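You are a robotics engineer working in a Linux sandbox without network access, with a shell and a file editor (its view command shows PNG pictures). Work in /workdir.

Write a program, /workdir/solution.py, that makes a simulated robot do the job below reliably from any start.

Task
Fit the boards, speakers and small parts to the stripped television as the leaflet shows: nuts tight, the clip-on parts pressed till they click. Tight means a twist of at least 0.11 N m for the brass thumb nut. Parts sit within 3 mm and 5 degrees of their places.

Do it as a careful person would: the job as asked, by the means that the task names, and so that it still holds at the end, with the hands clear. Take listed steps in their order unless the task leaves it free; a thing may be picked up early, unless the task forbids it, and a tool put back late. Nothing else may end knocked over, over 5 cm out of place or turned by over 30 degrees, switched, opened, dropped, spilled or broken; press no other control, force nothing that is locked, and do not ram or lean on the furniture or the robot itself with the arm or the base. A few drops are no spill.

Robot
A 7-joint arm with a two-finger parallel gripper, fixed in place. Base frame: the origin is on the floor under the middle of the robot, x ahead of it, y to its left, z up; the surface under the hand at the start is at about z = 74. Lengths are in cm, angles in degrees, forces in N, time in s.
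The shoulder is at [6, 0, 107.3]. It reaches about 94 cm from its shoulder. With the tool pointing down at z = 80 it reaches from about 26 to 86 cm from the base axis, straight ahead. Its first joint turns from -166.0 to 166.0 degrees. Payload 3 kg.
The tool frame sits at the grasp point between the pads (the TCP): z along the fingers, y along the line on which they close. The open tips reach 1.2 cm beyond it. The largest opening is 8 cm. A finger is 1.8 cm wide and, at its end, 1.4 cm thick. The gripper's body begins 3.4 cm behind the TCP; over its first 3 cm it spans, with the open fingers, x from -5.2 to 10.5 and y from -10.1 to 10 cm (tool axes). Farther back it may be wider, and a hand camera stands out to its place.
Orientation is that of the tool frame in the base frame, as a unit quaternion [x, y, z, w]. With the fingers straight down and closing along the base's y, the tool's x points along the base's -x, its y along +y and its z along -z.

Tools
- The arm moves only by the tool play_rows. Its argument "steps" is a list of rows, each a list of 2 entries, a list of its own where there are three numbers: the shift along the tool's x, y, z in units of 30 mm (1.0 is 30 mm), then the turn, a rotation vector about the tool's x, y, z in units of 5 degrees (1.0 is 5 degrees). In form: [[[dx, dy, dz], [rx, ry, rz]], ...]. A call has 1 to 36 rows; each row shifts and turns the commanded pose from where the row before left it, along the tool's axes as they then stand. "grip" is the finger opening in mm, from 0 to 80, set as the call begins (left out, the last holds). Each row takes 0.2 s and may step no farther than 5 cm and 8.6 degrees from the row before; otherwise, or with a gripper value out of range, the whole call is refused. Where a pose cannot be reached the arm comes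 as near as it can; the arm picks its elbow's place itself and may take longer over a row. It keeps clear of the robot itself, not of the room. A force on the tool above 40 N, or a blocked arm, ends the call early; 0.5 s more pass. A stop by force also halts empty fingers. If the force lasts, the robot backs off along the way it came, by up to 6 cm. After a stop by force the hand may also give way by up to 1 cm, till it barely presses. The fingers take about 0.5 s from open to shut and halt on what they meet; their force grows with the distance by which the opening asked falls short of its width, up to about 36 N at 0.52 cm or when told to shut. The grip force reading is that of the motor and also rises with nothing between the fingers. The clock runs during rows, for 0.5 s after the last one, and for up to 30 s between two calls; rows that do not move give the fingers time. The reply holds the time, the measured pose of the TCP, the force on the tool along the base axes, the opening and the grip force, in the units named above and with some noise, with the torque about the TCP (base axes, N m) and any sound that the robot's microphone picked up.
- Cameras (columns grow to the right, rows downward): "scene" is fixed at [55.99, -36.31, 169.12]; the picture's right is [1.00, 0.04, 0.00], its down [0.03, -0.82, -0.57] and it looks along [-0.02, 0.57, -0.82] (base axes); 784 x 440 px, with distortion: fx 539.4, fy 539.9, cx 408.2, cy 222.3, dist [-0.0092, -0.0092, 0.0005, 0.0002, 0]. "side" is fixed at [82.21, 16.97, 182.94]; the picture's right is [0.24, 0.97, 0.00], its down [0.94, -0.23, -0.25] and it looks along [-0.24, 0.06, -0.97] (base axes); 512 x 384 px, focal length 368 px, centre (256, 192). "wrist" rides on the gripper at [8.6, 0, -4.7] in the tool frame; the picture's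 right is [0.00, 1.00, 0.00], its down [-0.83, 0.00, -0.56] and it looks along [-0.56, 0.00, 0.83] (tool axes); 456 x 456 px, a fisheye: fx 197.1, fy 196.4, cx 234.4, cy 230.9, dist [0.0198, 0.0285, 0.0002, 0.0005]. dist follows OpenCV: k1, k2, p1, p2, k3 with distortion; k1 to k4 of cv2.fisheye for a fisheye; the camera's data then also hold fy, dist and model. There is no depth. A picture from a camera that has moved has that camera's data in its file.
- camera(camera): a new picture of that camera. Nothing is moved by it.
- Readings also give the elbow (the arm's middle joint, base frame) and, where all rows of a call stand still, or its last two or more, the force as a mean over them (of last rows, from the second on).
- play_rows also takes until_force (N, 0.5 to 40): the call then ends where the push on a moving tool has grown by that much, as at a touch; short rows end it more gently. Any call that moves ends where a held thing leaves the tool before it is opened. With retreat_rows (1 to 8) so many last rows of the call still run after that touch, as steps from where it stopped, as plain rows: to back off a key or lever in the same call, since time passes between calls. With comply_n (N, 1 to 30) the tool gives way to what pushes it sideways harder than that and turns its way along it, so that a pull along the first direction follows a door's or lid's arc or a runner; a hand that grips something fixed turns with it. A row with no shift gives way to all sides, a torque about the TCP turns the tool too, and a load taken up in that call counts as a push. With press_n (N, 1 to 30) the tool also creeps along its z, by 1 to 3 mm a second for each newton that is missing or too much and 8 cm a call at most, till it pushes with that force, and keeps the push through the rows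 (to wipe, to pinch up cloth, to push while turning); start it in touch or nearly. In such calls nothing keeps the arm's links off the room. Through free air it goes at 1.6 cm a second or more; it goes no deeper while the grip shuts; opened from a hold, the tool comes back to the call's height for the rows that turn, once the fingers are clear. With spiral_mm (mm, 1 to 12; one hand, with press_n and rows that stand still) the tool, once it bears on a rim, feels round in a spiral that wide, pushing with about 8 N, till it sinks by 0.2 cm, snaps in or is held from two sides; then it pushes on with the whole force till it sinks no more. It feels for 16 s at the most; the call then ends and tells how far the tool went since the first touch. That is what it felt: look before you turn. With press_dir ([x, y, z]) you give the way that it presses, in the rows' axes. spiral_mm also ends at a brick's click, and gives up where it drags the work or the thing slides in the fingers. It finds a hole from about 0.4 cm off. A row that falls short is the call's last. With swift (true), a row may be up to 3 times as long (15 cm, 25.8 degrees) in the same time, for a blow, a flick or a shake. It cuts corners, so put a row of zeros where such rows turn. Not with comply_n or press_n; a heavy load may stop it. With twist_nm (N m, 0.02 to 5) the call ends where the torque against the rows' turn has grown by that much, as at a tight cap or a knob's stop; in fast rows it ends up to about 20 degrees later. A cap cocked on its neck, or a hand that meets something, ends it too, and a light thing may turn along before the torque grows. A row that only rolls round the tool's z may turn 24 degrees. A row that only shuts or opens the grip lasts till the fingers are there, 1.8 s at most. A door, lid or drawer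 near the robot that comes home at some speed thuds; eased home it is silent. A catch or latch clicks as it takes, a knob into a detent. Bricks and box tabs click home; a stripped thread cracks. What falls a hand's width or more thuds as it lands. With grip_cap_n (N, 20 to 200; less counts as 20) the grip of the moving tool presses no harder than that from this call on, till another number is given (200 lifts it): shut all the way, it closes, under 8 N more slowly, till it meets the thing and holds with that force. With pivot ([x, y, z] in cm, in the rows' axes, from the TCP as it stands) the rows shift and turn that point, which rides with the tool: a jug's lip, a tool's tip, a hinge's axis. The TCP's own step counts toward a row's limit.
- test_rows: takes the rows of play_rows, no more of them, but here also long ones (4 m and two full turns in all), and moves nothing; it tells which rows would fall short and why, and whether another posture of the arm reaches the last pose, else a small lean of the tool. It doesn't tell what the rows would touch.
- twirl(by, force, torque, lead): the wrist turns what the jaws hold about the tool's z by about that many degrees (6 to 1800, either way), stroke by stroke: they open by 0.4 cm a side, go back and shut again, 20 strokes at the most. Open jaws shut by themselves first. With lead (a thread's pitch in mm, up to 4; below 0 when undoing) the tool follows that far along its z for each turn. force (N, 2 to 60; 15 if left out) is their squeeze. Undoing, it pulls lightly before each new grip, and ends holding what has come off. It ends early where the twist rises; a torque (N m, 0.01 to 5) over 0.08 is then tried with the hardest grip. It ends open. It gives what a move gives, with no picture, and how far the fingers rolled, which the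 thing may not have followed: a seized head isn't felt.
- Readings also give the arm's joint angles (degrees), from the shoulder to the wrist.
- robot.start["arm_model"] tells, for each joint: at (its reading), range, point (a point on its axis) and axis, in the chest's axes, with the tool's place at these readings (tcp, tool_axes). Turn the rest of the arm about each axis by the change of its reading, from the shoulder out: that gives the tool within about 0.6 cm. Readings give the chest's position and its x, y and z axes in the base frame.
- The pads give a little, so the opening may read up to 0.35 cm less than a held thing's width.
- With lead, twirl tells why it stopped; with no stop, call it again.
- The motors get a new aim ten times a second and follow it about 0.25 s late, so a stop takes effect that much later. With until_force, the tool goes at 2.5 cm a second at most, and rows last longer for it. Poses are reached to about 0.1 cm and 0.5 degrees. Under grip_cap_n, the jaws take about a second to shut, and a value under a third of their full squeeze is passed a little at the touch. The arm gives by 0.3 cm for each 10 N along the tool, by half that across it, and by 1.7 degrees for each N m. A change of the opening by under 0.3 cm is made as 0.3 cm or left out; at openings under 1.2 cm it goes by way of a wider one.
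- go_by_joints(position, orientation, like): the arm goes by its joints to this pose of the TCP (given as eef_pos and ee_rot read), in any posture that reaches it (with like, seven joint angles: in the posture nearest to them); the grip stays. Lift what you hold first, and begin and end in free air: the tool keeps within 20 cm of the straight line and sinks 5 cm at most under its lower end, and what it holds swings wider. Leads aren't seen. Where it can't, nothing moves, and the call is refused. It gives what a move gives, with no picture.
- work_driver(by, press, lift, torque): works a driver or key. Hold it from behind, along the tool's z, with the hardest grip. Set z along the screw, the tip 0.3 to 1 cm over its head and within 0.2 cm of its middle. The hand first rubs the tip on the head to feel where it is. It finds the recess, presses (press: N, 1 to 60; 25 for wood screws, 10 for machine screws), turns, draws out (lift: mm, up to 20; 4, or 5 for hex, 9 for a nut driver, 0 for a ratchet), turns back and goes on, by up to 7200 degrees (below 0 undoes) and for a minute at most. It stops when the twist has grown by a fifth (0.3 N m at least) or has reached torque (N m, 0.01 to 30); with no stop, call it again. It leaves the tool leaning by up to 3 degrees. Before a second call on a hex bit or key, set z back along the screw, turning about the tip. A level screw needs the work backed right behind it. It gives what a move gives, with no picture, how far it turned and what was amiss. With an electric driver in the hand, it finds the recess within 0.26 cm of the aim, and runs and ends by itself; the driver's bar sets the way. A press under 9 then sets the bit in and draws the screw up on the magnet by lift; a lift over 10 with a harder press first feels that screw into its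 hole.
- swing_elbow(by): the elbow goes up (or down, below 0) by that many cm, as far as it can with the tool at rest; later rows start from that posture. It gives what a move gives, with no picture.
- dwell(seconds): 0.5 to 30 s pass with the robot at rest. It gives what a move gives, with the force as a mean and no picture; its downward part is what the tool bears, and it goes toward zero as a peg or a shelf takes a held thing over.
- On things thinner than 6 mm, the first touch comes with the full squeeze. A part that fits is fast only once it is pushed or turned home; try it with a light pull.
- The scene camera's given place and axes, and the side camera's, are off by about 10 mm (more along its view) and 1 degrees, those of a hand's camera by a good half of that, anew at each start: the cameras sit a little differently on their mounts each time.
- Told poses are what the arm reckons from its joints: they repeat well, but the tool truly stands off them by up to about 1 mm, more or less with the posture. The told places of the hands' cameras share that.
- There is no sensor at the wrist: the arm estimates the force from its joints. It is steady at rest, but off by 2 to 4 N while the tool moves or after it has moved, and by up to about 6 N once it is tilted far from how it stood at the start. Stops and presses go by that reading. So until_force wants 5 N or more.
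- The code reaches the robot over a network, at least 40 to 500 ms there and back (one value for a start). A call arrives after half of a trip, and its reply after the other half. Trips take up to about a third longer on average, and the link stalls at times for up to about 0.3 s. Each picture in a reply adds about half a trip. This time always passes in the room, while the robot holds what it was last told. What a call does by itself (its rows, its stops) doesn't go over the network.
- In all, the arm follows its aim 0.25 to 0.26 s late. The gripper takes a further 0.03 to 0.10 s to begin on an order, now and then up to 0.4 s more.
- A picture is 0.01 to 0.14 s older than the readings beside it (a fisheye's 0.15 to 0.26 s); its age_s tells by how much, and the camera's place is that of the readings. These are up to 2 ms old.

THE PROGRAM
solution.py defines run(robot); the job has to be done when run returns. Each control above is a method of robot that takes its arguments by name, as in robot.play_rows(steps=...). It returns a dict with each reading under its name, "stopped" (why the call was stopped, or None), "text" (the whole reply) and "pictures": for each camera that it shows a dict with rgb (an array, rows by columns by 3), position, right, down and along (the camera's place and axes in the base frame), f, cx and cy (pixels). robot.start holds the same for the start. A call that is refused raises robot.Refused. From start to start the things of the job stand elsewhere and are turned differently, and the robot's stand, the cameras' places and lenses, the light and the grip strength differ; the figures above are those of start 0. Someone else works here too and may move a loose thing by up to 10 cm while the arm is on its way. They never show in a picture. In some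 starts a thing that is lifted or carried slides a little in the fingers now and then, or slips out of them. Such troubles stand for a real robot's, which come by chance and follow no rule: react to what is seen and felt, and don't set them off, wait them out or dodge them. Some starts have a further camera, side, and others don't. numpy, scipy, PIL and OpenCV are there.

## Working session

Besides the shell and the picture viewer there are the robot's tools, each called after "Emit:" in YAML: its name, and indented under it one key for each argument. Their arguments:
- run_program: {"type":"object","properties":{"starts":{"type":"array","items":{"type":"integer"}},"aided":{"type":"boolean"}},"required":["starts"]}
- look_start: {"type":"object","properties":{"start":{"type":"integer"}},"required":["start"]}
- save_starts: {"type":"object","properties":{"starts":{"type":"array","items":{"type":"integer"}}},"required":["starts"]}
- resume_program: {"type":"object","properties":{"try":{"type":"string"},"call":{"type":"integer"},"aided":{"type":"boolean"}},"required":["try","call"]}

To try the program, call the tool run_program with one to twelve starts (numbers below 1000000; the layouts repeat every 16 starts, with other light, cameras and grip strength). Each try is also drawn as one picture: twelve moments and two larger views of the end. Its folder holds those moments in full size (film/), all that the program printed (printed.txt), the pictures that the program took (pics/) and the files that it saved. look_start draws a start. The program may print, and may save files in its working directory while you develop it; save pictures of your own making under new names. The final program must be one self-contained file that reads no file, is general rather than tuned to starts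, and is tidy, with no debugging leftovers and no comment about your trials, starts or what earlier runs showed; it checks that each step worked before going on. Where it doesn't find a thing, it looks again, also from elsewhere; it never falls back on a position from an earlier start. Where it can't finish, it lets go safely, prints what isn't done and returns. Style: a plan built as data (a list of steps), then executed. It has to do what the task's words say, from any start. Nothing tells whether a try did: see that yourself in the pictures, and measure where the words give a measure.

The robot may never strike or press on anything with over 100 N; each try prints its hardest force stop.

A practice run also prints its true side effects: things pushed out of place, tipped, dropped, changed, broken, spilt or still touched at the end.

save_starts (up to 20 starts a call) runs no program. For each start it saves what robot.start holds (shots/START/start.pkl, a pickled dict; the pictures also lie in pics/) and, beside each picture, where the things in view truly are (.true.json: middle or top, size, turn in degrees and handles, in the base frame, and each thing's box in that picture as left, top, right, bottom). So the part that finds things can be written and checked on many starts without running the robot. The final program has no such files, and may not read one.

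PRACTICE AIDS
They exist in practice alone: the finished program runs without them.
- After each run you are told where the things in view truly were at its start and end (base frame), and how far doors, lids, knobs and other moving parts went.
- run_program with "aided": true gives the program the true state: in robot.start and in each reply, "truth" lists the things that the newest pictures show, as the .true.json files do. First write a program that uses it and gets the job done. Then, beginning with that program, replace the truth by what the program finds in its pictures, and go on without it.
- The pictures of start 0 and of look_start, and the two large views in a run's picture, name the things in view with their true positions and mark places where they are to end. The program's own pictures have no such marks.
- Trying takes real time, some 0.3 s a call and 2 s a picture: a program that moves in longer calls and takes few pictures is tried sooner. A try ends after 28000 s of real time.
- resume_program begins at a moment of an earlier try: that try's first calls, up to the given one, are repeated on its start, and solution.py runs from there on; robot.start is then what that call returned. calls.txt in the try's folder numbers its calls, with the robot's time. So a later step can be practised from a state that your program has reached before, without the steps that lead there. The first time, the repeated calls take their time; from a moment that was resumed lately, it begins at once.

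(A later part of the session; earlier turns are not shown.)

```bash
cd /workdir/dev; cat m0_core.py m1_arm.py m1b_stuff.py m2c_parts.py m3c_parts.py
```

```text
"""Refit the stripped television as its leaflet shows.

Everything is found with the wrist camera by fitting simple solid models to its pictures.
Lengths are in cm and poses are 4 x 4 matrices in the robot's base frame unless said otherwise.
"""
import collections
import functools
import itertools
import math
import re

import cv2
import numpy as np
from scipy.ndimage import distance_transform_edt
from scipy.spatial.transform import Rotation

X, Y, Z = np.eye(3)


class Trouble(Exception):
    """A step did not come off; the message says how."""


# ---------------------------------------------------------------- geometry

def unit(v):
    v = np.asarray(v, float)
    return v / (np.linalg.norm(v, axis=-1, keepdims=True) + 1e-12)


def turn(axis, degrees):
    return Rotation.from_rotvec(np.asarray(axis, float) * math.radians(degrees)).as_matrix()


def pose(place=(0, 0, 0), axes=None):
    T = np.eye(4)
    T[:3, 3] = place
    if axes is not None:
        T[:3, :3] = axes
    return T


def inverse(T):
    return pose(-T[:3, :3].T @ T[:3, 3], T[:3, :3].T)


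def apply(T, points):
    return np.asarray(points, float) @ T[:3, :3].T + T[:3, 3]


def shifted(T, by):
    return pose(T[:3, 3] + by, T[:3, :3])


def raised(T, by):
    return shifted(T, Z * by)


def twist(six):
    """The pose for a shift and a rotation vector."""
    return pose(six[:3], Rotation.from_rotvec(six[3:6]).as_matrix())


def gap(A, B):
    """Distance and angle (degrees) between two poses."""
    cosine = (np.trace(A[:3, :3].T @ B[:3, :3]) - 1) / 2
    return np.linalg.norm(A[:3, 3] - B[:3, 3]), math.degrees(math.acos(np.clip(cosine, -1, 1)))


def angle(a, b):
    return math.degrees(math.acos(np.clip(unit(a) @ unit(b), -1, 1)))


def swing(a, b):
    """The smallest rotation that takes direction a to direction b, as a rotation vector."""
    return unit(np.cross(a, b)) * math.radians(angle(a, b))


def heading(v):
    return math.degrees(math.atan2(v[1], v[0]))


def downward(yaw):
    """Axes of the tool pointing down with its x (the camera's side) along a heading."""
    return turn(Z, yaw) @ np.diag([1.0, -1.0, -1.0])


# ---------------------------------------------------------------- pictures

class View:
    """A picture of the wrist camera. `told` is its told pose, `tool` the TCP's pose then."""

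    def __init__(self, picture, tool, opening, mount):
        self.rgb = np.asarray(picture["rgb"])
        u, _, vt = np.linalg.svd(np.array([picture[k] for k in ("right", "down", "along")]).T)
        self.told = pose(apply(tool, CAMERA), u @ vt)
        self.tool, self.opening = tool, opening
        self.focal = np.array([picture["f"], picture.get("fy", picture["f"])])
        self.centre = np.array([picture["cx"], picture["cy"]])
        self.bend = [float(k) for k in picture["dist"][:4]]
        self.correct(mount)

    def correct(self, mount):
        """Apply the calibration: shift and turn of the camera, scale and shift of its picture."""
        self.T = self.told @ twist(mount)
        self.eye = self.T[:3, 3]
        self.f = self.focal * (1 + mount[6])
        self.c = self.centre + mount[7:9]
        self.bundle = None

    def stretch(self, theta):
        t2, k = theta * theta, self.bend
        return 1 + t2 * (k[0] + t2 * (k[1] + t2 * (k[2] + t2 * k[3])))

    def pixel(self, q):
        """Column and row of points that are given in the camera's frame."""
        r = np.hypot(q[..., 0], q[..., 1]) + 1e-9
        theta = np.minimum(np.arctan2(r, q[..., 2]), 1.5)
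        scale = theta * self.stretch(theta) / r
        return [q[..., k] * scale * float(self.f[k]) + float(self.c[k]) for k in (0, 1)]

    def project(self, points):
        return np.stack(self.pixel((points - self.eye) @ self.T[:3, :3]), -1)

    def rays(self, pixels):
        m = (np.asarray(pixels, float) - self.c) / self.f
        bent = np.hypot(m[..., 0], m[..., 1]) + 1e-9
        theta = bent
        for _ in range(10):
            theta = bent / self.stretch(theta)
        q = np.concatenate([m * (np.sin(theta) / bent)[..., None], np.cos(theta)[..., None]], -1)
        return q @ self.T[:3, :3].T


def sample(image, pixels):
    """Bilinear lookup of an image at an array of pixel positions."""
    flat = np.asarray(pixels, np.float32).reshape(-1, 2)
    count, width = len(flat), 512
    padded = np.zeros((count // width + 1, width, 2), np.float32)
    padded.reshape(-1, 2)[:count] = flat
    out = cv2.remap(image, padded, None, cv2.INTER_LINEAR)
    return out.reshape(-1, *image.shape[2:])[:count].reshape(*pixels.shape[:-1], *image.shape[2:])


def plane_grid(T, x0, x1, y0, y1, step):
    """Points of a regular grid on the xy plane of T; rows run along y."""
    xs, ys = np.meshgrid(np.arange(x0, x1, step), np.arange(y0, y1, step))
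    return apply(T, np.stack([xs, ys, np.zeros_like(xs)], -1))


# ---------------------------------------------------------------- the arm

STILL = [[0, 0, 0], [0, 0, 0]]
CAMERA = np.array([8.6, 0, -4.7])   # in the tool's frame


class Linkage:
    """The arm's joints, to tell beforehand which poses it takes with its elbow up."""

    def __init__(self, start):
        model, chest = start["arm_model"], np.array(start["chest position"])
        self.readings, self.limits = np.radians(model["at"]), np.radians(model["range"])
        self.points, self.axes = np.array(model["point"]) + chest, unit(model["axis"])
        self.tool = pose(model["tcp"] + chest, np.array(model["tool_axes"]).T)
        self.shoulder = self.points[1]

    def forward(self, joints):
        """The tool's pose, and a point on each joint's axis and its direction."""
        spins = Rotation.from_rotvec(self.axes * (joints - self.readings)[:, None]).as_matrix()
        T, points, axes = np.eye(4), np.empty((7, 3)), np.empty((7, 3))
        for k, (point, spin) in enumerate(zip(self.points, spins)):
            points[k], axes[k] = apply(T, point), T[:3, :3] @ self.axes[k]
            T = T @ pose(point - spin @ point, spin)
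        return T @ self.tool, points, axes

    def solve(self, T):
        """Joint angles in degrees for a pose, or None."""
        outward = heading(T[:3, 3] - 15 * T[:3, 2] - self.shoulder)
        roll = (heading(T[:3, 0] * 2 + np.cross(T[:3, 1], -Z)) - outward - 45) % 360 + 45
        joints = np.radians([outward, 45, 0, 90, 0, 45, 180 - roll])
        for _ in range(25):
            now, points, axes = self.forward(joints)
            spin = cv2.Rodrigues(T[:3, :3] @ now[:3, :3].T)[0].ravel()
            miss = np.concatenate([(T[:3, 3] - now[:3, 3]) / 30, spin, [-joints[2]]])
            if abs(miss).max() < 0.002:
                return np.degrees(joints)
            J = np.vstack([np.cross(axes, now[:3, 3] - points).T / 30, axes.T, np.eye(7)[2]])
            change = np.linalg.solve(J.T @ J + 1e-4 * np.eye(7), J.T @ miss)
            joints = np.clip(joints + change / max(1, 2 * abs(change).max()), *self.limits.T)
        return None

    def strain(self, T):
        """0 for an easy pose, more toward the ends of the joints' ranges, infinite out of reach."""
        joints = self.solve(T) if np.linalg.norm(T[:3, 3] - 21 * T[:3, 2] - self.shoulder) < 83 else None
        if joints is None:
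            return math.inf
        spare = np.minimum(joints - np.degrees(self.limits[:, 0]), np.degrees(self.limits[:, 1]) - joints)
        near_end = max(np.max(1 - spare / (20, 8, 20, 12, 20, 25, 30)), (50 - joints[3]) / 15, 0)
        bent_wrist = abs(math.sin(math.radians(joints[4]))) * max(1 - abs(joints[5]) / 50, 0)
        return math.inf if spare[6] < 8 or abs(joints[4]) > 95 else near_end + 2 * bent_wrist


class Arm:
    """Moves the tool through poses and keeps the latest readings."""

    def __init__(self, robot):
        self.robot = robot
        self.linkage = Linkage(robot.start)
        self.shoulder = self.linkage.shoulder
        self.mount = np.zeros(9)
        self.sounds = []
        self.read(robot.start)

    def read(self, reply):
        self.reply = reply
        self.tool = pose(reply["eef_pos"], Rotation.from_quat(reply["ee_rot"]).as_matrix())
        self.opening = reply["gripper_width"]
        self.force = np.array(reply["contact_force"])
        self.sounds += re.findall("[a-z]+", str(reply.get("heard", "")))
        return reply

    @property
    def clicked(self):
        """Whether a clip has been heard to go home, and not to come out again, since the sounds were cleared."""
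        return [sound for sound in self.sounds if sound in ("snap", "pop")][-1:] == ["snap"]

    def split(self, T):
        """A pose as place, lean from straight down, and roll counted from straight outward."""
        lean = swing(-Z, T[:3, 2])
        x = Rotation.from_rotvec(-lean).apply(T[:3, 0])
        roll = (heading(x) - heading(T[:3, 3] - self.shoulder) - 45) % 360 + 45
        return np.concatenate([T[:3, 3], lean, [roll]])

    def join(self, s):
        yaw = s[6] + heading(s[:3] - self.shoulder)
        return pose(s[:3], Rotation.from_rotvec(s[3:6]).as_matrix() @ downward(yaw))

    def between(self, A, B, step, degrees, eased=False):
        """Poses along the straight way from A to B, rolling the way that joint 7 allows."""
        a, b = self.split(A), self.split(B)
        if gap(A, B)[1] < 25:
            b[6] = a[6] + (b[6] - a[6] + 180) % 360 - 180
        ends = [self.join(a + (b - a) * t) for t in np.linspace(0, 1, 5)]
        swept = 4 * max(gap(P, Q)[1] for P, Q in zip(ends, ends[1:]))
        count = max(gap(A, B)[0] / step, swept / degrees) * (1.5 if eased else 1)
        shares = np.linspace(0, 1, max(1, math.ceil(count)) + 1)[1:]
        if eased:
            shares = shares * shares * (3 - 2 * shares)
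        states = a + (b - a) * shares[:, None]
        out = np.vstack([a, b, states])[:, :2] - self.shoulder[:2]
        radii = np.linalg.norm(out, axis=1)
        states[:, :2] += (unit(out) * np.maximum(min(*radii[:2], 36) - radii, 0)[:, None])[2:]
        return [self.join(state) for state in states]

    def rows(self, poses, step, degrees, eased=False, pause=0, start=None):
        rows, last = [], self.tool if start is None else start
        for goal in poses:
            rows += [STILL] * (pause if rows else 0)
            for T in self.between(last, goal, step, degrees, eased):
                D = inverse(last) @ T
                spin = Rotation.from_matrix(D[:3, :3]).as_rotvec(degrees=True)
                rows.append([(D[:3, 3] / 3).tolist(), (spin / 5).tolist()])
                last = T
        return rows

    def play(self, rows, **options):
        """Play any number of rows; False if they were stopped."""
        for at in range(0, len(rows), 36):
            if self.read(self.robot.play_rows(steps=rows[at:at + 36], **options))["stopped"]:
                return False
        return True

    def go(self, *poses, step=4.5, degrees=8.0, eased=False, rest=0, **options):
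        """Move through poses; False if the move was stopped or fell short."""
        done = self.play(self.rows(poses, step, degrees, eased, pause=1) + [STILL] * rest, **options)
        distance, off = gap(self.tool, poses[-1])
        return done and distance < 0.8 and off < 3

    def grip(self, opening):
        return self.play([STILL] * 4, grip=round(10 * float(opening), 1))

    def press(self, force, **options):
        """Push straight down."""
        return self.play([STILL] * 10, press_n=force, press_dir=(-self.tool[2, :3]).tolist(), **options)

    def roll(self, degrees, pace, **options):
        """Turn the tool about its z, clockwise from behind."""
        count = math.ceil(abs(degrees) / pace)
        return self.play([[[0, 0, 0], [0, 0, degrees / 5 / count]]] * count, **options)

    def lift_elbow(self):
        """Bring the elbow back up if it has wandered aside."""
        joints = self.linkage.solve(self.tool)
        if joints is not None:
            sunk = self.linkage.forward(np.radians(joints))[1][3, 2] - self.reply["elbow"][2]
            if sunk > 5:
                self.read(self.robot.swing_elbow(by=sunk - 1))

    def look(self):
        picture = self.robot.camera(camera="wrist")["pictures"]["wrist"]
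        return View(picture, self.tool.copy(), self.opening, self.mount)


# ---------------------------------------------------------------- colours

# stuff: usual colour where it faces up, spread of its log brightness and of its hue, whether it mirrors
LOOKS = {
    "mat": ((75, 110, 98), 0.22, 0.035, False), "table": ((107, 133, 156), 0.25, 0.04, False),
    "steel": ((152, 159, 165), 0.27, 0.035, False), "metal": ((135, 137, 135), 0.3, 0.04, True),
    "black": ((13, 14, 15), 0.38, 0.06, False), "charcoal": ((49, 51, 51), 0.25, 0.04, False),
    "grey": ((78, 82, 84), 0.22, 0.04, False), "white": ((185, 187, 177), 0.25, 0.04, False),
    "brass": ((172, 143, 62), 0.38, 0.06, True), "yellow": ((160, 128, 38), 0.3, 0.06, False),
    "orange": ((155, 115, 38), 0.25, 0.06, False), "red": ((78, 46, 47), 0.27, 0.05, False),
    "green": ((74, 104, 74), 0.23, 0.05, False), "blue": ((44, 72, 116), 0.23, 0.06, False),
    "tan": ((147, 131, 85), 0.22, 0.045, False), "wood": ((125, 108, 72), 0.35, 0.06, False),
    "hole": ((35, 38, 35), 0.5, 0.12, False), "label": ((170, 177, 184), 0.4, 0.04, False),
    "paper": ((200, 198, 178), 0.35, 0.05, False), "unknown": ((90, 90, 90), 0.8, 0.3, False),
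}
STUFFS = list(LOOKS)
UNKNOWN = STUFFS.index("unknown")
COLOURS, BRIGHTNESS_SPREAD, HUE_SPREAD, MIRRORS = (np.array(column) for column in zip(*LOOKS.values()))
PLAIN = ~MIRRORS & (BRIGHTNESS_SPREAD < 0.39)


def log_colour(rgb):
    return np.log(np.asarray(rgb, np.float32) + 10)


def shades(colours):
    """Log colours as brightness and as hue, which is a complex number."""
    r, g, b = np.moveaxis(colours, -1, 0)
    return (r + g + b) / 3, (r - b) * 0.707 + (2 * g - r - b) * 0.408j


def likeness(shade, usual, spread, tint):
    """Log likelihood of shades about a usual one, whose hue may be stronger or paler; a stray one gets 0."""
    strength = abs(usual[1]) + 1e-6
    off = (shade[1] - usual[1]) * (np.conj(usual[1]) + 1e-6) / strength
    along = tint + 0.2 * strength
    misfit = ((shade[0] - usual[0]) / spread) ** 2 + (off.real / along) ** 2 + (off.imag / tint) ** 2
    return np.maximum(-misfit / 2 - np.log(spread * tint * along), 0)


def looks_like(shade, stuff, flank):
    """The likeness to stuffs that face up or, darker, aside."""
    brightness, hue = (a[stuff] for a in shades(log_colour(COLOURS)))
    spread, tint = (a.astype(np.float32)[stuff] for a in (BRIGHTNESS_SPREAD, HUE_SPREAD))
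    flank = np.asarray(flank, np.float32)
    return likeness(shade, (brightness - 0.4 * flank, hue), spread + 0.08 * flank, tint + 0.025 * flank)
TABLE_TOP, MAT_TOP = -2.43, -1.63
BENCH = Solid(
    [box("table", (-85, 67), (-24.15, 50), (-5, TABLE_TOP)), box("wood", (-85, 67), (-24.6, -24.15), (-5, TABLE_TOP)),
     block("grey", 0, -21.2, 40, 1.2, (-2.5, TABLE_TOP + 0.01))]
    + [block(stuff, *outline, zs) for outline in ((0, -3.6, 90, 34), (58.4, 19, 17.2, 34.6))
       for stuff, zs in (("mat", (MAT_TOP - 0.05, MAT_TOP)), ("wood", (TABLE_TOP, MAT_TOP - 0.05)))]
    + [block("wood", x, 6.6, 0.8, 7.8, (MAT_TOP, MAT_TOP + 1)) for x in (-37.6, -32.4, 31.9, 37.1)]
    + [block("wood", x, -3.4, 0.6, 3, (MAT_TOP, MAT_TOP + 1)) for x in (-40.9, -39.1)]
    + [block("wood", x, -12.05, 0.5, 7, (MAT_TOP, MAT_TOP + 0.9)) for x in (41.05, 42.1)]
    + [box("unknown", (x - 1.5, x + 1.5), (y, 34), (MAT_TOP, -0.9)) for x, y in ((52.5, 8), (58.3, 6.7), (63.8, 4))])
# ---------------------------------------------------------------- the parts

UPRIGHT, FLIPPED, ON_END = np.eye(3), turn(X, 180), turn(Y, 90)
ON_FRONT, ON_BACK = turn(X, 90), turn(X, -90)


class Pinch:
    """A box within a part whose two faces across one axis the pads can take; a higher cost makes it a later choice."""

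    def __init__(self, axis, xs, ys, zs, cost=0):
        ends = np.array([xs, ys, zs], float)
        self.axis, self.mid, self.cost = np.array(axis), ends.mean(1), cost
        size = ends[:, 1] - ends[:, 0]
        self.width = size @ self.axis
        first, second = np.diag(size)[self.axis == 0]
        ticks = np.linspace(-0.47, 0.47, 16)
        self.face = (ticks[:, None, None] * first + ticks[None, :, None] * second).reshape(-1, 3)
        self.area = size.prod() / self.width


def pinches(axes, xs, ys, zs, cost=0):
    return [Pinch(axis, xs, ys, zs, cost + 0.1 * k) for k, axis in enumerate(axes)]


class Kind:
    """A sort of part, in a frame under its middle that stands as the chassis's does once it is fitted.

    `rests` are the ways it can lie; it looks the same after each 1/`folds` of a turn (0: any turn).
    """

    def __init__(self, name, pieces, rests, folds, pinches=()):
        self.name, self.solid, self.rests, self.folds, self.pinches = name, Solid(pieces), rests, folds, pinches

    def aspects(self):
        return Aspects(self.solid)

    def skin(self):
        """Points all over its surface."""
        inner = self.aspects.stuff[:, :3] < RIM
        return self.aspects.points[:, :3][inner] + self.solid.centre

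    def twins(self, T):
        """The poses in which it looks the same as in T."""
        if not self.folds:
            level = np.cross(T[:3, 2], Z) if abs(T[2, 2]) < 0.9 else np.cross(T[:3, 2], X)
            T = pose(T[:3, 3], np.array([np.cross(unit(level), T[:3, 2]), unit(level), T[:3, 2]]).T)
        count = self.folds or (24 if abs(T[2, 2]) > 0.9 else 1)
        poses = [T @ pose(axes=turn(Z, 360 * k / count)) for k in range(count)]
        if FLIPPED is not self.rests[-1] and not self.folds:
            poses += [P @ pose(2 * self.solid.centre, FLIPPED) for P in poses]
            poses = [P for P in poses if P[2, 2] > -0.5]
        return poses

    def apart(self, A, B):
        """Distance between the middles and angle (degrees) of two poses, as far as they differ for this kind."""
        distance = np.linalg.norm(apply(A, self.solid.centre) - apply(B, self.solid.centre))
        return distance, min(gap(T, B)[1] if self.folds else angle(T[:3, 2], B[:3, 2]) for T in self.twins(A))


def dot(stuff, x, y, diameter, z):
    return post(stuff, x, y, diameter, (z - 0.02, z + 0.004))


def holes(places, z, diameter=0.37):
    return [dot("hole", x, y, diameter, z) for x, y in places]


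SPACER = Kind(
    "nylon spacer", [post("white", 0, 0, 1.2, (0, 1.2)), post("hole", 0, 0, 0.42, (-0.004, 1.204))],
    [UPRIGHT, ON_END], 0,
    pinches([Y], (-0.2, 0.2), (-0.6, 0.6), (0, 1.2)) + pinches([Z], (-0.45, 0.45), (-0.45, 0.45), (0, 1.2)))
NUT = Kind(
    "thumb nut",
    [post("brass", 0, 0, 1.62, (0.4, 1.4)), post("brass", 0, 0, 1.1, (0, 0.4)), post("hole", 0, 0, 0.42, (-0.004, 1.404))],
    [UPRIGHT, ON_END, FLIPPED], 0,
    pinches([Y], (-0.2, 0.2), (-0.81, 0.81), (0.75, 1.4)) + pinches([Y], (-0.2, 0.2), (-0.81, 0.81), (0.4, 1.4), 0.3)
    + pinches([Z], (-0.45, 0.45), (-0.45, 0.45), (0, 1.4)))
MAIN_BOARD = Kind(
    "main board",
    [block("green", 0, 0, 14, 10, (0, 0.16)), block("charcoal", -0.8, 0.8, 1.9, 1.9, (0.16, 0.27)),
     block("metal", 3.8, 0, 2.2, 2.6, (0.16, 1.1)), post("unknown", 3.8, 0, 0.88, (1.1, 1.86)),
     block("charcoal", 0, -3, 4.56, 1.26, (0.16, 1.1))]
    + [post("unknown", x, -3, 0.8, (1.1, 1.86)) for x in (-1.5, 0, 1.5)]
    + [block("metal", 6.4, 2 * s, 1.2, 1.5, (0.16, 0.68)) for s in BOTH]
    + [post("unknown", x, y, 0.65, (0.16, 0.71)) for x, y in ((-3.65, 2.8), (1.7, 3), (-5, 0.4), (-5, -0.8))]
    + [post("white", -0.8 + 1.7 * s, 0.8, 0.26, (0.16, 0.87)) for s in BOTH] + holes(corners(0, 0, 6, 4), 0.16),
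    [UPRIGHT], 1,
    pinches([Y], (-2.28, 2.28), (-3.63, -2.37), (0.16, 1.1)) + pinches([X], (2.7, 4.9), (-1.3, 1.3), (0.16, 1.1), 0.2)
    + pinches([Y], (2.7, 4.9), (-1.3, 1.3), (0.16, 1.1), 0.7) + pinches([X], (-2.28, 2.28), (-3.63, -2.37), (0.16, 1.1), 1))
SUPPLY_BOARD = Kind(
    "supply board",
    [block("tan", 0, 0, 11.2, 8.8, (0, 0.16)), block("charcoal", 0, 0, 3.16, 1.38, (0.16, 2.5)),
     block("yellow", 0, 0, 2.04, 2.66, (0.63, 2.35)), post("charcoal", -3.3, 0.8, 1.7, (0.16, 2.38)),
     dot("metal", -3.3, 0.8, 1.35, 2.38), block("yellow", -2.8, -2.2, 1.74, 0.76, (0.16, 1.4)),
     block("unknown", 0, 3.4, 4.2, 0.7, (0.16, 1.5))]
    + [post("unknown", x, y, 0.72, (0.16, 1.36)) for x, y in ((3.4, 1.4), (3.4, -0.2), (2.2, -2.8))]
    + holes(corners(0, 0, 4.8, 3.6), 0.16),
    [UPRIGHT], 1,
    pinches([Y], (-1.02, 1.02), (-1.33, 1.33), (0.63, 2.35)) + pinches([Y], (-3.5, -3.1), (-0.05, 1.65), (0.3, 2.38), 1.5))
TIMING_BOARD = Kind(
    "timing board",
    [block("blue", 0, 0, 5.6, 3.4, (0, 0.16)), block("white", 0, 0.6, 3, 0.9, (0.16, 1.06)),
     block("grey", 0, 0.6, 2.58, 0.24, (1.04, 1.064)), block("charcoal", 0, -0.8, 1, 0.8, (0.16, 0.23))]
    + holes([(-2.2, 0), (2.2, 0)], 0.16, 0.32),
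    [UPRIGHT], 1, pinches([Y, X], (-1.5, 1.5), (0.15, 1.05), (0.16, 1.06)))
SHIELD = Kind(
    "tin shield",
    [block("metal", 0, 0, 7, 4.8, (0, 1.98))]
    + holes(itertools.product(np.linspace(-2.4, 2.4, 7), np.linspace(-1.2, 1.2, 4)), 1.98, 0.25),
    [UPRIGHT], 2, pinches([Y, X], (-3.5, 3.5), (-2.4, 2.4), (0, 1.98)))
HEAT_SINK = Kind(
    "heat sink", [block("black", 0, 0, 4.2, 2.6, (0, 0.2)), block("black", 0, 0, 2.4, 2.6, (0.2, 1.6))],
    [UPRIGHT, ON_FRONT, FLIPPED], 2,
    pinches([Y, X], (-1.2, 1.2), (-1.3, 1.3), (0.2, 1.6)) + pinches([X], (-2.1, 2.1), (-1.3, 1.3), (0, 0.2), 0.5))
SPEAKER = Kind(
    "speaker",
    [box("charcoal", (-4.68, 4.68), (-1.2, -1), (0, 2.38)), box("charcoal", (-2.98, 2.98), (-1, 0.98), (0, 2.38)),
     boss("metal", 0, 1.2, 2, (0.98, 1.38))]
    + [piece for x in (-3.85, 3.85) for piece in (post("charcoal", x, 0, 1.68, (0, 1.5)), post("grey", x, 0, 1.1, (1.5, 1.59)))]
    + holes([(-3.85, 0), (3.85, 0)], 1.59, 0.4),
    [UPRIGHT, ON_FRONT, ON_BACK, FLIPPED], 1,
    pinches([Y], (-0.8, 0.8), (-1.2, 1.38), (0.4, 2)) + pinches([Z, X], (-2.98, 2.98), (-1, 0.98), (0, 2.38), 0.2))
INLET = Kind(
    "mains inlet", [block("white", 0, 0, 2.76, 1.74, (0.02, 2.18))] + holes([(-0.43, 0), (0.43, 0)], 2.18, 0.95),
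    [UPRIGHT, ON_FRONT, ON_END, FLIPPED], 2, pinches([Y, X, Z], (-1.38, 1.38), (-0.87, 0.87), (0, 2.18)))
SADDLE = Kind(
    "cable saddle",
    [block("yellow", 0, 0, 2.18, 1.16, (0, 0.7)), block("yellow", 0, 0, 2.18, 0.8, (1.7, 1.9))]
    + [block("yellow", 0.99 * s, 0, 0.2, 0.8, (0.7, 1.7)) for s in BOTH],
    [UPRIGHT, ON_FRONT, ON_END, FLIPPED], 2,
    pinches([X, Z], (-1.09, 1.09), (-0.4, 0.4), (0, 1.9)) + pinches([Y], (-1.09, 1.09), (-0.58, 0.58), (0, 0.7), 0.5))
KEY_BLOCK = Kind(
    "key block",
    [block("red", 0, 0, 4.14, 1.52, (0, 1.8))] + [post("white", 0.7 * k, 0, 0.45, (1.8, 1.93)) for k in range(-2, 3)],
    [UPRIGHT, ON_FRONT, ON_END, FLIPPED], 2, pinches([Y, X], (-2.07, 2.07), (-0.76, 0.76), (0, 1.8)))
SOCKET_PLATE = Kind(
    "socket plate", [block("charcoal", 0, 0, 0.4, 11, (0, 3.4))],
    [UPRIGHT], 2, pinches([X], (-0.2, 0.2), (-5.5, 5.5), (0, 3.4)))
LEAFLET = Kind("leaflet", [block("paper", 0, 0, 41.8, 30.6, (-0.2, 0))], [turn(X, 60.3)], 1)
```

```bash
cd /workdir/dev; cat m4_world.py m6_eyes.py m7_find.py c_plan.py lg.py rp.py
```

```text
# ---------------------------------------------------------------- what is where

class Part:
    """One part: its kind, its pose as last seen, and whether it has been fitted."""

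    def __init__(self, kind, T=None):
        self.kind, self.T, self.fitted = kind, T, False

    @property
    def centre(self):
        return apply(self.T, self.kind.solid.centre)


class Sighting:
    """A pose that would explain some pictures: how many pixels it explains, and what share of its own."""

    def __init__(self, kind, axes, centre, merit, covered):
        self.T = pose(centre - axes @ kind.solid.centre, axes)
        self.centre, self.merit, self.share = centre, merit, merit / max(covered, 30)


class Relief:
    """The heights of a scene, as seen from above."""

    STEP, CORNER = 0.25, np.array([-72, -32])

    def __init__(self, frame):
        self.local = inverse(frame)
        self.grid = plane_grid(frame, self.CORNER[0], 72, self.CORNER[1], 42, self.STEP)
        eye = frame[:3, 3] + 1e4 * Z
        self.bundle = Bundle(eye, unit(self.grid - eye))
        self.heights = self.padded = None

    def show(self, scene):
        depth = self.bundle.cast(scene)[0]
        heights = self.bundle.eye[2] + depth * self.bundle.rays[:, 2].reshape(depth.shape)
        self.heights = np.maximum(heights, 0).astype(np.float32)
        self.padded = cv2.dilate(self.heights, disc(0.75 / self.STEP))
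        return self

    def clearance(self, points, at_least=0):
        """How far the lowest of some points is over what lies under or close beside it, or over a given height."""
        cells = np.rint((apply(self.local, points)[..., :2] - self.CORNER) / self.STEP).astype(int)
        cells = np.clip(cells, 0, np.array(self.padded.shape[::-1]) - 1)
        return (points[..., 2] - np.maximum(self.padded[cells[..., 1], cells[..., 0]], at_least)).min(-1)


def disc(radius):
    return cv2.getStructuringElement(cv2.MORPH_ELLIPSE, (2 * round(radius) + 1,) * 2)


class World:
    """The bench as far as it is known. `frame` is the pose in which the chassis was first found."""

    def __init__(self, frame):
        self.frame = frame
        self.fixed = [(BENCH, frame), (CHASSIS, frame)]
        self.parts = []
        self.map = Relief(frame)

    @property
    def chassis(self):
        return self.fixed[1][1]

    def follow_chassis(self, views, guess=None):
        """The chassis lies loose: fit it to some views, and take the fitted parts along. Whether it was found."""
        guess = self.chassis if guess is None else guess
        others = [thing for thing in self.scene() if thing[0] is not CHASSIS]
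        about = pose(views[0].tool[:3, 3] * (1, 1, 0) + self.frame[2, 3] * Z)
        seen = fit(views, CHASSIS, guess, others, np.array([0.1, 0.1, 0.03, 0.01, 0.01, 0.2]), about=about)
        if seen.share < 0.4:
            wide = fit(views, CHASSIS, guess, others, np.array([1, 1, 0.03, 0.01, 0.01, 3]), (20, 12, 6, 3, 2), about)
            seen = max(seen, wide, key=lambda f: f.share)
        log("tv", f"{seen.share:.2f}", (apply(seen.T @ inverse(self.chassis), about[:3, 3]) - about[:3, 3]).round(2), six(inverse(self.frame) @ seen.T)[[0, 1, 5]])  #dev
        if seen.share > 0.2:
            move = pose(seen.T[:3, 3] * (1, 1, 0) + self.frame[2, 3] * Z, turn(Z, heading(seen.T[:3, 0]))) @ inverse(self.chassis)
            self.fixed[1] = CHASSIS, move @ self.chassis
            for part in self.parts:
                if part.fitted:
                    part.T = move @ part.T
        return seen.share > 0.2

    def relief(self, *without):
        return self.map.show(self.scene(*without))

    def find_leaflet(self, views):
        """Add the leaflet, which leans somewhere behind the chassis, to the fixed things."""
        evidence = [Evidence(view, self.fixed, LEAFLET) for view in views]
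        trials = np.array(list(itertools.product(np.arange(-12, 12.1, 1.5), np.arange(21, 32.0), range(-18, 19, 3))))
        axes = np.array([self.frame[:3, :3] @ turn(Z, yaw) @ LEAFLET.rests[0] for yaw in trials[:, 2]])
        centres = apply(self.frame, trials * (1, 1, 0) + 11.4 * Z)
        best = sum(e.weigh(axes, centres, 300)[0] for e in evidence).argmax()
        self.fixed.append((LEAFLET.solid, pose(centres[best], axes[best])))

    def scene(self, *without):
        return self.fixed + [(p.kind.solid, p.T) for p in self.parts if p.T is not None and p not in without]

    def floor(self, points):
        """Height of whatever would bear a part at each point."""
        bearers = self.fixed[:2] + [(p.kind.solid, p.T) for p in self.parts if p.fitted and p.kind.solid.radius > 4]
        heights = [solid.top(apply(inverse(T), points)) + T[2, 3] for solid, T in bearers]
        return np.maximum(np.max(heights, 0), self.frame[2, 3] + TABLE_TOP)

    def lay(self, kind, spot, rests):
        """Every way in which a kind could lie at a spot, as axes and centres."""
        yaws = np.arange(0, 360, 20)
        axes = np.array([self.frame[:3, :3] @ turn(Z, yaw) @ rest for rest in rests
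                         for yaw in (yaws if kind.folds or abs(rest[2, 2]) < 0.5 else [0] * 4)])
        points = spot + (kind.skin[::3] - kind.solid.centre) @ axes.transpose(0, 2, 1)
        rise = np.quantile(self.floor(points) - points[..., 2], 0.98, axis=1)
        return axes, spot + rise[:, None] * Z

    def likely_spots(self, kind, evidence, count, near=None, reach=0):
        """Places on the bench where the views show a patch of the kind's main colour and about its size."""
        step, solid = 0.4, kind.solid
        grid = plane_grid(self.frame, -55, 60, -25, 22, step)
        grid[..., 2] = self.floor(grid) + min(solid.high[2] * 0.8, 1.5)
        total, weight = np.zeros((2, *grid.shape[:2]), np.float32)
        for e in evidence:
            pixels, away = e.view.project(grid), np.linalg.norm(grid - e.view.eye, axis=-1)
            seen = (away < sample(e.depth, pixels) + 0.8) * (25 / away) ** 5
            total += seen * sample(np.maximum(e.gain[kind.aspects.main].max(0), 0), pixels)
            weight += seen
        colour = total / (weight + 0.02)
        inner, outer = (cv2.GaussianBlur(colour, (0, 0), size * solid.radius / step) for size in (0.35, 1.0))
        score, spots = inner - outer, []
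        for leaflet, T in self.fixed[2:]:
            local = apply(inverse(T), grid)
            score[(abs(local[..., 0]) < leaflet.high[0] + 1.5) & (local[..., 2] < 1)] = 0
        if near is not None:
            score[np.linalg.norm((grid - near)[..., :2], axis=-1) > reach] = 0
        while len(spots) < count and score.max() > 0.02:
            spots.append(grid[np.unravel_index(score.argmax(), score.shape)])
            score[np.linalg.norm((grid - spots[-1])[..., :2], axis=-1) < 0.5 + 0.7 * solid.radius] = 0
        return spots

    def sighting(self, kind, evidence, spot, rests):
        """The pose near a spot that best explains the colours of the views."""
        solid = kind.solid
        useful = [e for e in evidence if np.linalg.norm(e.view.project(spot) - e.view.c) < 226]
        useful = sorted(useful, key=lambda e: np.linalg.norm(e.view.eye - spot))[:4] or evidence
        found = climb(useful, *self.lay(kind, spot, rests), solid.radius, 0.3 * solid.radius, 10)
        return Sighting(kind, *(column[0] for column in found))

    def search(self, kind, views, count, without=(), near=None, reach=0):
        """The best sightings of a kind, at different places."""
        scene = self.scene(*without)
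        evidence = [Evidence(view, scene, kind) for view in views]
        spots = self.likely_spots(kind, evidence, count, near, reach)
        found = []
        for seen in sorted((self.sighting(kind, evidence, spot, kind.rests) for spot in spots), key=lambda s: -s.share):
            if all(np.linalg.norm(seen.centre - other.centre) > 0.8 * kind.solid.radius for other in found):
                found.append(seen)
        return found

    def identify(self, part, views):
        """The pose that best fits some views of a part, its score, and by how much that beats any other pose."""
        kind, solid, scene = part.kind, part.kind.solid, self.scene(part)
        evidence = [Evidence(view, scene, kind) for view in views]
        spread = np.array([0.15 + 0.06 * solid.radius] * 3 + [8] * 3)
        fits = []
        for rest in kind.rests:
            T = fit(views, solid, self.sighting(kind, evidence, part.centre, [rest]).T, scene, spread, (8, 4)).T
            middle, up = pose(apply(T, solid.centre)), T[:3, np.argmax(abs(T[2, :3]))]
            for yaw in (0, 180, 90, 270) if abs(T[2, 2]) < 0.7 else (0, 180)[:1 + (kind.folds == 1)]:
                fits.append(fit(views, solid, middle @ pose(axes=turn(up, yaw)) @ inverse(middle) @ T, scene, spread))
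        poses = np.array([f.T for f in fits])
        centres = poses[:, :3, :3] @ solid.centre + poses[:, :3, 3]
        explained, covered = np.sum([e.weigh(poses[:, :3, :3], centres, 600) for e in evidence], 0)
        found, sought = np.array([(f.found, f.sought) for f in fits]).T
        lead = explained.argmax()
        scores = explained / max(covered[lead], 30) + (found - 0.15 * sought) / sought[lead] + 0.15
        best = scores.argmax()
        rivals = [score for score, T in zip(scores, poses) if kind.apart(T, poses[best])[1] > 25]
        return fits[best], scores[best], scores[best] - max(rivals, default=0)
# ---------------------------------------------------------------- getting about and looking

REST = 6   # still rows after which the arm is steady enough for a picture


class Scout:
    """Takes the hand about the bench, clear of what is on it, and finds things."""

    def __init__(self, robot):
        self.arm = Arm(robot)
        self.world = None
        self.held = self.in_hand = None

    @property
    def clutter(self):
        """The height up to which a part may stand where none is known."""
        return self.world.frame[2, 3] + MAT_TOP + 1.8

    def travel(self, goal, rest=REST, **options):
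        """Go to a pose, high enough over everything on the way."""
        arm, frame = self.arm, self.world.frame
        relief = self.world.relief(self.held)
        points = bulk(max(arm.opening, options.get("grip", 0) / 10))
        if self.held:
            points = np.vstack([points, apply(self.in_hand, self.held.kind.skin)])

        def needs(*poses):
            """For the poses along a way, their heights and the heights that they need."""
            way = [T for A, B in zip(poses, poses[1:]) for T in arm.between(A, B, 1.2, 7)]
            heights = np.array([T[2, 3] for T in way])
            return heights, heights + 1.2 - [relief.clearance(apply(T, points), self.clutter) for T in way]

        for _ in range(3):
            start = arm.tool
            front = [shifted(T, frame[:3, 1] * min(-4 - apply(inverse(frame), T[:3, 3])[1], 0)) for T in (start, goal)]
            heights, needed = needs(start, goal)
            way = [start, goal]
            if (needed > heights).any():
                height, detour = needed.max(), needs(start, *front, goal)[1].max()
                if detour < height - 4:
                    way, height = [start, *front, goal], detour
                way = [raised(T, max(height - T[2, 3], 0)) for T in way] + [goal]
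            way = [T for before, T in zip([start] + way, way) if max(gap(before, T)) > 0.01] or [goal]
            pace = dict(step=4.5, degrees=8) if self.held else dict(step=9, degrees=20, swift=True)
            if arm.go(*way, eased=True, rest=rest, **pace, **options):
                return arm.lift_elbow()
            if arm.reply["stopped"]:
                break
        raise Trouble(f"the arm did not get where it was sent ({arm.reply['stopped'] or 'out of reach'})")

    def vantage(self, spot, distance, earlier=(), slants=(45, 33)):
        """A tool pose from which the camera sees a spot, from as new a side as may be."""
        arm, relief, points = self.arm, self.world.relief(self.held), bulk(8)
        outward = heading(spot - arm.shoulder)
        choices = []
        for roll, slant, lean, more in itertools.product(range(90, 361, 30), (*slants, 15, 0, -12), (0, 20, -20), (0, 1.5, 3, 6)):
            axes = downward(outward + roll)
            side = turn(axes[:, 1], -slant) @ Z
            axes = turn(turn(Z, outward) @ Y, -lean) @ axes
            T = pose(spot + side * (distance + more) - axes @ CAMERA, axes)
            if angle(-side, axes @ (-0.56, 0, 0.83)) < 48:
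                novelty = min([angle(side, view.eye - spot) for view in earlier] + [70])
                cost = abs(arm.split(T)[6] - arm.split(arm.tool)[6]) / 25 + abs(lean) / 2 + 3 * more - novelty
                choices.append((cost + 12 * (slant not in slants), len(choices), T))
        for _, _, T in sorted(choices):
            if relief.clearance(apply(T, points), self.clutter) > 1.2 and arm.linkage.strain(T) < 0.7:
                return T
        raise Trouble("there is no place to look from")

    def look_from(self, T):
        self.travel(T, **({} if self.held else dict(grip=80)))
        return self.arm.look()

    def look_round(self, spot, distance, count, views=(), slants=(45, 33)):
        """Views of a spot from several sides."""
        views = list(views)
        while len(views) < count:
            views.append(self.look_from(self.vantage(spot, distance, views, slants)))
        return views

    def find_chassis(self):
        """The rough pose of the chassis, looked for from the start's place and then round the robot."""
        arm = self.arm
        views = [arm.look()]
        outward = heading(arm.tool[:3, 3] - arm.shoulder)
        for aside in (-35, -70, -105, 35, None):
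            score, frame = spot_chassis(views)
            if score > 0.6:
                return frame
            if aside is not None:
                place = arm.shoulder * (1, 1, 0) + turn(Z, outward + aside) @ (45, 0, 108)
                arm.go(pose(place, downward(outward + aside + 180)), rest=REST)
                views.append(arm.look())
        raise Trouble("the television is nowhere to be seen")

    def look_over(self, frame, u, v, height, yaw=0, tilt=(0, 0, 0)):
        """A view from over a point of the chassis's plane toward its back, if the arm gets there."""
        axes = downward(yaw - 90)
        T = frame @ pose((u, v, height) - axes @ CAMERA, axes @ Rotation.from_rotvec(tilt, degrees=True).as_matrix())
        if self.arm.linkage.strain(T) > 1.5:
            return []
        return [self.look_from(T)]

    def get_bearings(self):
        """Find the chassis, feel its height and calibrate the camera on it; gives the views that this took."""
        arm = self.arm
        frame = self.find_chassis()
        self.world = World(frame)
        views = self.look_over(frame, 0, -18, 32)
        frame = spot_chassis(views)[1] if views else frame
        self.world = World(frame)
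        views += self.look_over(frame, -19, -18, 22) + self.look_over(frame, 0, -18, 22) + self.look_over(frame, 19, -18, 22)
        self.world.find_leaflet(views)
        for place in CALIBRATION_PLACES:
            views += self.look_over(frame, *place)
        over = frame @ pose((11.5, -6.5, TIP + 1.5), downward(-90))
        self.travel(raised(over, 3), rest=0, grip=0)
        arm.go(over, rest=3)
        touched = not arm.go(raised(over, -4), step=0.15, until_force=6)
        frame = raised(frame, arm.tool[2, 3] - TIP - frame[2, 3])
        arm.go(raised(over, 3))
        arm.mount, frame, misfit = calibrate(views, frame)
        if not touched or misfit > 0.6:
            raise Trouble("the camera could not be calibrated on the chassis")
        self.world = World(frame)
        self.world.find_leaflet(views[:4])
        return views[:4]

    def keep_up(self, views):
        """Update the chassis's pose from some views or, if it has been shifted, from afar; whether the views sufficed."""
        world = self.world
        if world.follow_chassis(views):
            return True
        views = [view for u in (0, -12, 12) for view in self.look_over(world.frame, u, -18, 28)]
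        rough = spot_chassis(views)[1]
        if not world.follow_chassis(views) and not world.follow_chassis(views, raised(rough, world.frame[2, 3] - rough[2, 3])):
            raise Trouble("the chassis is no longer where it was")
        return False

    def survey(self, whole=False):
        """Views of the two ends of the bench, or of all of it."""
        frame, views = self.world.frame, []
        for u in (-19, 0, 19) if whole else ():
            views += self.look_over(frame, u, -18, 22)
        for side in (1, -1):
            views += self.look_over(frame, 38 * side, -18, 22)
            views += self.look_round(apply(frame, (36 * side, 7, 0)), 23, 1, slants=(15, 0))
        return views


# the camera's place over the chassis, and the turn and tilt of the tool
CALIBRATION_PLACES = [(0, -4, 20, -80), (0, -12, 20, 0, (25, 0, 0)), (0, -12, 20, 0, (-25, 0, 0)),
                      (0, -8, 20, 0, (0, 25, 0)), (0, -4, 20, 80), (-11, -7, 12), (11, -7, 12)]
# ---------------------------------------------------------------- keeping track of the parts

class Finder(Scout):
    """Knows where the loose parts lie, and looks for them again when they are not there."""

    def __init__(self, robot):
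        super().__init__(robot)
        self.views = []   # the latest close views

    def take_stock(self, kinds, views):
        """Enter a part for each of a list of kinds, where the views suggest that it lies."""
        world = self.world
        for kind in sorted(dict.fromkeys(kinds), key=lambda kind: -kind.solid.radius):
            count = kinds.count(kind)
            seen = [s.T for s in world.search(kind, views, count + 6) if self.within_reach(s.centre)]
            world.parts += [Part(kind, T) for T in (seen + [None] * count)[:count]]

    def within_reach(self, spot):
        return np.linalg.norm((spot - self.arm.shoulder)[:2]) < 95

    def look_at(self, part, count=3, views=()):
        return self.look_round(part.centre, 9.5 + 1.1 * part.kind.solid.radius, count, views)

    def inspect(self, part):
        """Look closely where a part is thought to be; whether it is there. Its pose is then exact."""
        self.views = []
        for count in (3, 4, 5):
            self.views = self.look_at(part, count, self.views)
            best, score, margin = self.world.identify(part, self.views)
            log("identify", part.kind.name, f"{score:.2f}/{best.share:.2f}/{margin:.2f}", err(part.kind, best.T))  #dev
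            if score < 0.35 or best.share < 0.15:
                return False
            part.T = best.T
            if margin > 0.05 and score > 0.45 and best.share > 0.22:
                break
        return score > 0.45 and best.share > 0.22

    def leads(self, part):
        """Poses at which a part may be, from ever wider searches."""
        world, kind = self.world, part.kind
        if part.T is not None:
            last = part.centre
            yield part.T
            wider = self.views + self.look_round(last, 22, 2, slants=(33, 15))
            yield from [s.T for s in world.search(kind, wider, 6, [part], last, 14) if s.share > 0.1][:2]
        views = self.survey(whole=True)
        yield from [s.T for s in world.search(kind, views, 10, [part]) if self.within_reach(s.centre)][:4]

    def locate(self, part):
        """Find a part and its exact pose."""
        for T in self.leads(part):
            part.T = T
            if self.inspect(part):
                return self.refine_neighbours(part)
        part.T = None
        raise Trouble(f"the {part.kind.name} is nowhere to be found")

    def refine_neighbours(self, part):
        """Use the close views of a part for the poses of the loose parts round it."""
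        for other in self.world.parts:
            if other is not part and other.T is not None and not other.fitted:
                if other.kind.solid.distance(apply(inverse(other.T), [part.centre]))[0] < part.kind.solid.radius + 4.5:
                    best, score, _ = self.world.identify(other, self.views)
                    if score > 0.45 and best.share > 0.15:
                        other.T = best.T
exec(open('/workdir/dev/t.py').read())
from multiprocessing import Pool
for k in ALLK: k.aspects
ORDER=[(SPACER,(x,y,0)) for x,y in STUDS]+[(MAIN_BOARD,(10,1.4,1.2))]+[(NUT,(x,y,1.36)) for x,y in STUDS]+[(SOCKET_PLATE,(18.6,1.4,0)),(HEAT_SINK,(9.2,2.2,1.47)),(INLET,(-17,-5.5,0)),(SUPPLY_BOARD,(-12.8,2.2,.92)),(TIMING_BOARD,(-2,5.2,.4)),(SHIELD,(-2,5.2,0)),(SPEAKER,(-12,-10.4,0)),(SPEAKER,(12,-10.4,0)),(SADDLE,(-7,-5.8,0)),(SADDLE,(-.5,-4,0)),(KEY_BLOCK,(0,-10.6,0))]
def desc(T,g):
    A=T@g.G
    return f"ax{'XYZ'[g.pinch.axis.argmax()]} w{g.pinch.width:.1f} o{g.opening:.1f} G{g.G[:3,3].round(1)} sl{angle(g.G[:3,2],-Z):.0f} tilt{angle(A[:3,2],-Z):.0f} c{g.cost:.2f}"
FOUND=pickle.load(open('/workdir/v/found16.pkl','rb')); CAL=pickle.load(open('/workdir/v/cal16.pkl','rb'))
import os
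SEED=int(os.environ.get('SEED',0)); TRUTH=pickle.load(open('/workdir/v/truth16.pkl','rb'))
def drop(W,kind,G):
    up=G[:3,np.argmax(abs(G[2,:3]))]; up=up*np.sign(up[2]); G=pose(G[:3,3],Rotation.from_rotvec(swing(up,Z)).as_matrix()@G[:3,:3])
    return raised(G,W.frame[2,3]+MAT_TOP-apply(G,kind.skin)[:,2].min())
def layout(s):
    W=World(CAL[s][0]); L=Linkage(pickle.load(open(f'/workdir/shots/{s%16}/start.pkl','rb')))
    W.fixed.append((LEAFLET.solid,W.frame@pose((0,26,11.4),LEAFLET.rests[0])))
    W.parts=[Part(K[n],T) for n,T in FOUND[s] if K[n] in (SADDLE,KEY_BLOCK,SOCKET_PLATE) and np.linalg.norm(T[:2,3]-L.shoulder[:2])<85]
    rng=np.random.default_rng(s+SEED)
    for t in TRUTH[s]:
        k=kind_of(t['name'])
        if k in (SADDLE,KEY_BLOCK): continue
        T=min([T for n,T in FOUND[s] if K[n] is k],key=lambda T:np.linalg.norm(apply(T,k.solid.centre)-t['centre'])); R=T[:3,:3]
        if abs(angle(R[:,2],Z)-t['tilt'])>12 or t['tilt']==0 or np.linalg.norm(apply(T,k.solid.centre)-t['centre'])>1 or (not k.folds and SEED):
            R=turn(Z,t['yaw'] if t['tilt']<45 else rng.uniform(0,360))@turn(X,t['tilt'])
        W.parts.append(Part(k,pose(t['centre']-R@k.solid.centre,R)))
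    for p in W.parts:
        under=W.floor(apply(p.T,p.kind.skin))-apply(p.T,p.kind.skin)[:,2]; p.T=raised(p.T,max(np.quantile(under,.98),0)*(p.kind in (SADDLE,KEY_BLOCK)))
    return W,L
def one(s):
    W,L=layout(s); out=[f'# {s}']; picks=0; t0=time.time()
    for kind,at in ORDER:
        c=[p for p in W.parts if p.kind is kind and p.T is not None and not p.fitted]
        if not c: out.append(kind.name+' none'); continue
        p=min(c,key=lambda p:angle(p.T[:3,2],Z)); seat=W.frame@pose(at); t=time.time(); line=f"{kind.name[:12]:12s} r{np.linalg.norm((p.centre-L.shoulder)[:2]):.0f} t{angle(p.T[:3,2],Z):.0f}"; worst=0
        for k in range(5):
            P=Planner(W,L,p); f=P.to_seat(seat,5 if kind is NUT else 25); picks+=1
            if f: worst=max(worst,f.cost); line+=f" | seat {desc(*f[:2])} ={f.cost:.2f}"*int(f.cost>2); break
            f=P.to_bench(seat[:3,3])
            if not f: line+=' | NO'; break
            T,g,G,cost=f; before=p.T; p.T=drop(W,kind,G)
            if kind is SPEAKER and p.T[2,1]<-.9 and Planner(W,L,p).to_topple(): p.T=drop(W,kind,p.T@pose(axes=turn(X,90))); line+=' topple'; continue
            cost-=3*turns_left(p.T[:3,:3]); worst=max(worst,cost)
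            line+=f" | {desc(T,g)+f' ={cost:.2f}' if cost>2 else ''}->t{angle(p.T[:3,2],Z):.0f}"
        p.T=seat; p.fitted=True
        if k>1 or not f or worst>2 or time.time()-t>8: out.append(line+f" {time.time()-t:.1f}s")
    out[0]+=f' picks {picks} {time.time()-t0:.0f}s'
    return '\n'.join(out)
STEEP=25
if __name__=='__main__':
    with Pool(2) as p:
        for r in p.imap(one,[int(a) for a in sys.argv[1:]] or range(16),1): print(r,flush=True)
"lg.py run [from step [to step]] : compact dev log"
import sys,re,glob
for d in sorted(glob.glob('/workdir/runs/'+sys.argv[1])):
    s=open(d+'/dev.txt').read()
    s=re.sub(r'\n(eef_pos|ee_rot|contact_force|mean force|moment|gripper_width|finger_force|joint angles|elbow|chest \w+):.*','',s)
    s=re.sub(r'\n(fingers rolled|strokes|stopped|sound\w*)',r' \1',s)
    s=re.sub(r'"joints allow[^\]]*\],? ?','',s); s=re.sub(r"'stopped in row \d+': (\"[^\"]*\"|'[^']*'),? ?",'',s); s=re.sub(r"'mean force': \[[^\]]*\],? ?",'',s)
    s=s.replace(": the force on the tool changed by as much as was asked; the commanded pose now lies on the row's line, as far along as the tool got",'').replace('stopped in row','stop').replace('{}','').replace('the twist at the wrist rose to the torque asked for','TORQUE')
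    s=s.replace(': it sank and bears again, or is held from two sides; the commanded pose is now the measured one',' SANK').replace("'the tool went since the first touch':",'went').replace("{'spiral_mm': 3}",'sp'); s=re.sub(r"'stops so far': '[^']*',? ?",'',s).replace('{}','')
    s=re.sub(r': the (twist|torque)[^{(\n]*',' TW ',s)
    s=re.sub(r' +',' ',s).replace('[ ','[').replace(' ]',']').replace('-0. ','0 ').replace('0. ','0 ').replace(' 0.',' .').replace('-0.','-.').replace('[0.','[.')
    a=int(sys.argv[2]) if len(sys.argv)>2 else 0; b=int(sys.argv[3]) if len(sys.argv)>3 else 99; k=-1; pat=sys.argv[4] if len(sys.argv)>4 else ''
    print('#',d.split('/')[-1])
    for l in s.splitlines():
        m=re.match(r' ?\d+ \d+ == (\d+)',l)
        if m: k=int(m[1])
        if a<=k<=b and (m or re.search(pat,l)): print(l.strip()[:300])
"rp.py run from to : compact replies"
import pickle,re,sys
D=pickle.load(open(f'/workdir/runs/{sys.argv[1]}/log.pkl','rb'))
for a in sys.argv[2:]:
    lo,hi=(list(map(int,a.split('-')))*2)[:2]
    for n,name,kw,k,t in D['replies']:
        if lo<=n<=hi:
            g=lambda key:(re.search('^'+key+r'[^:]*: (.*)',t,re.M) or [0,''])[1]
            print(n,name[:5],k,{a:b for a,b in kw.items() if a!='press_dir'},g('eef_pos'),'F',g('contact_force'),'M',g('moment'),'w',g('gripper_width'),g('finger_force'),g('stopped')[:60],g('heard'),('q'+g('joint angles')) if '-q' in sys.argv[0:1] or 'limit' in t else '')
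    print()
```

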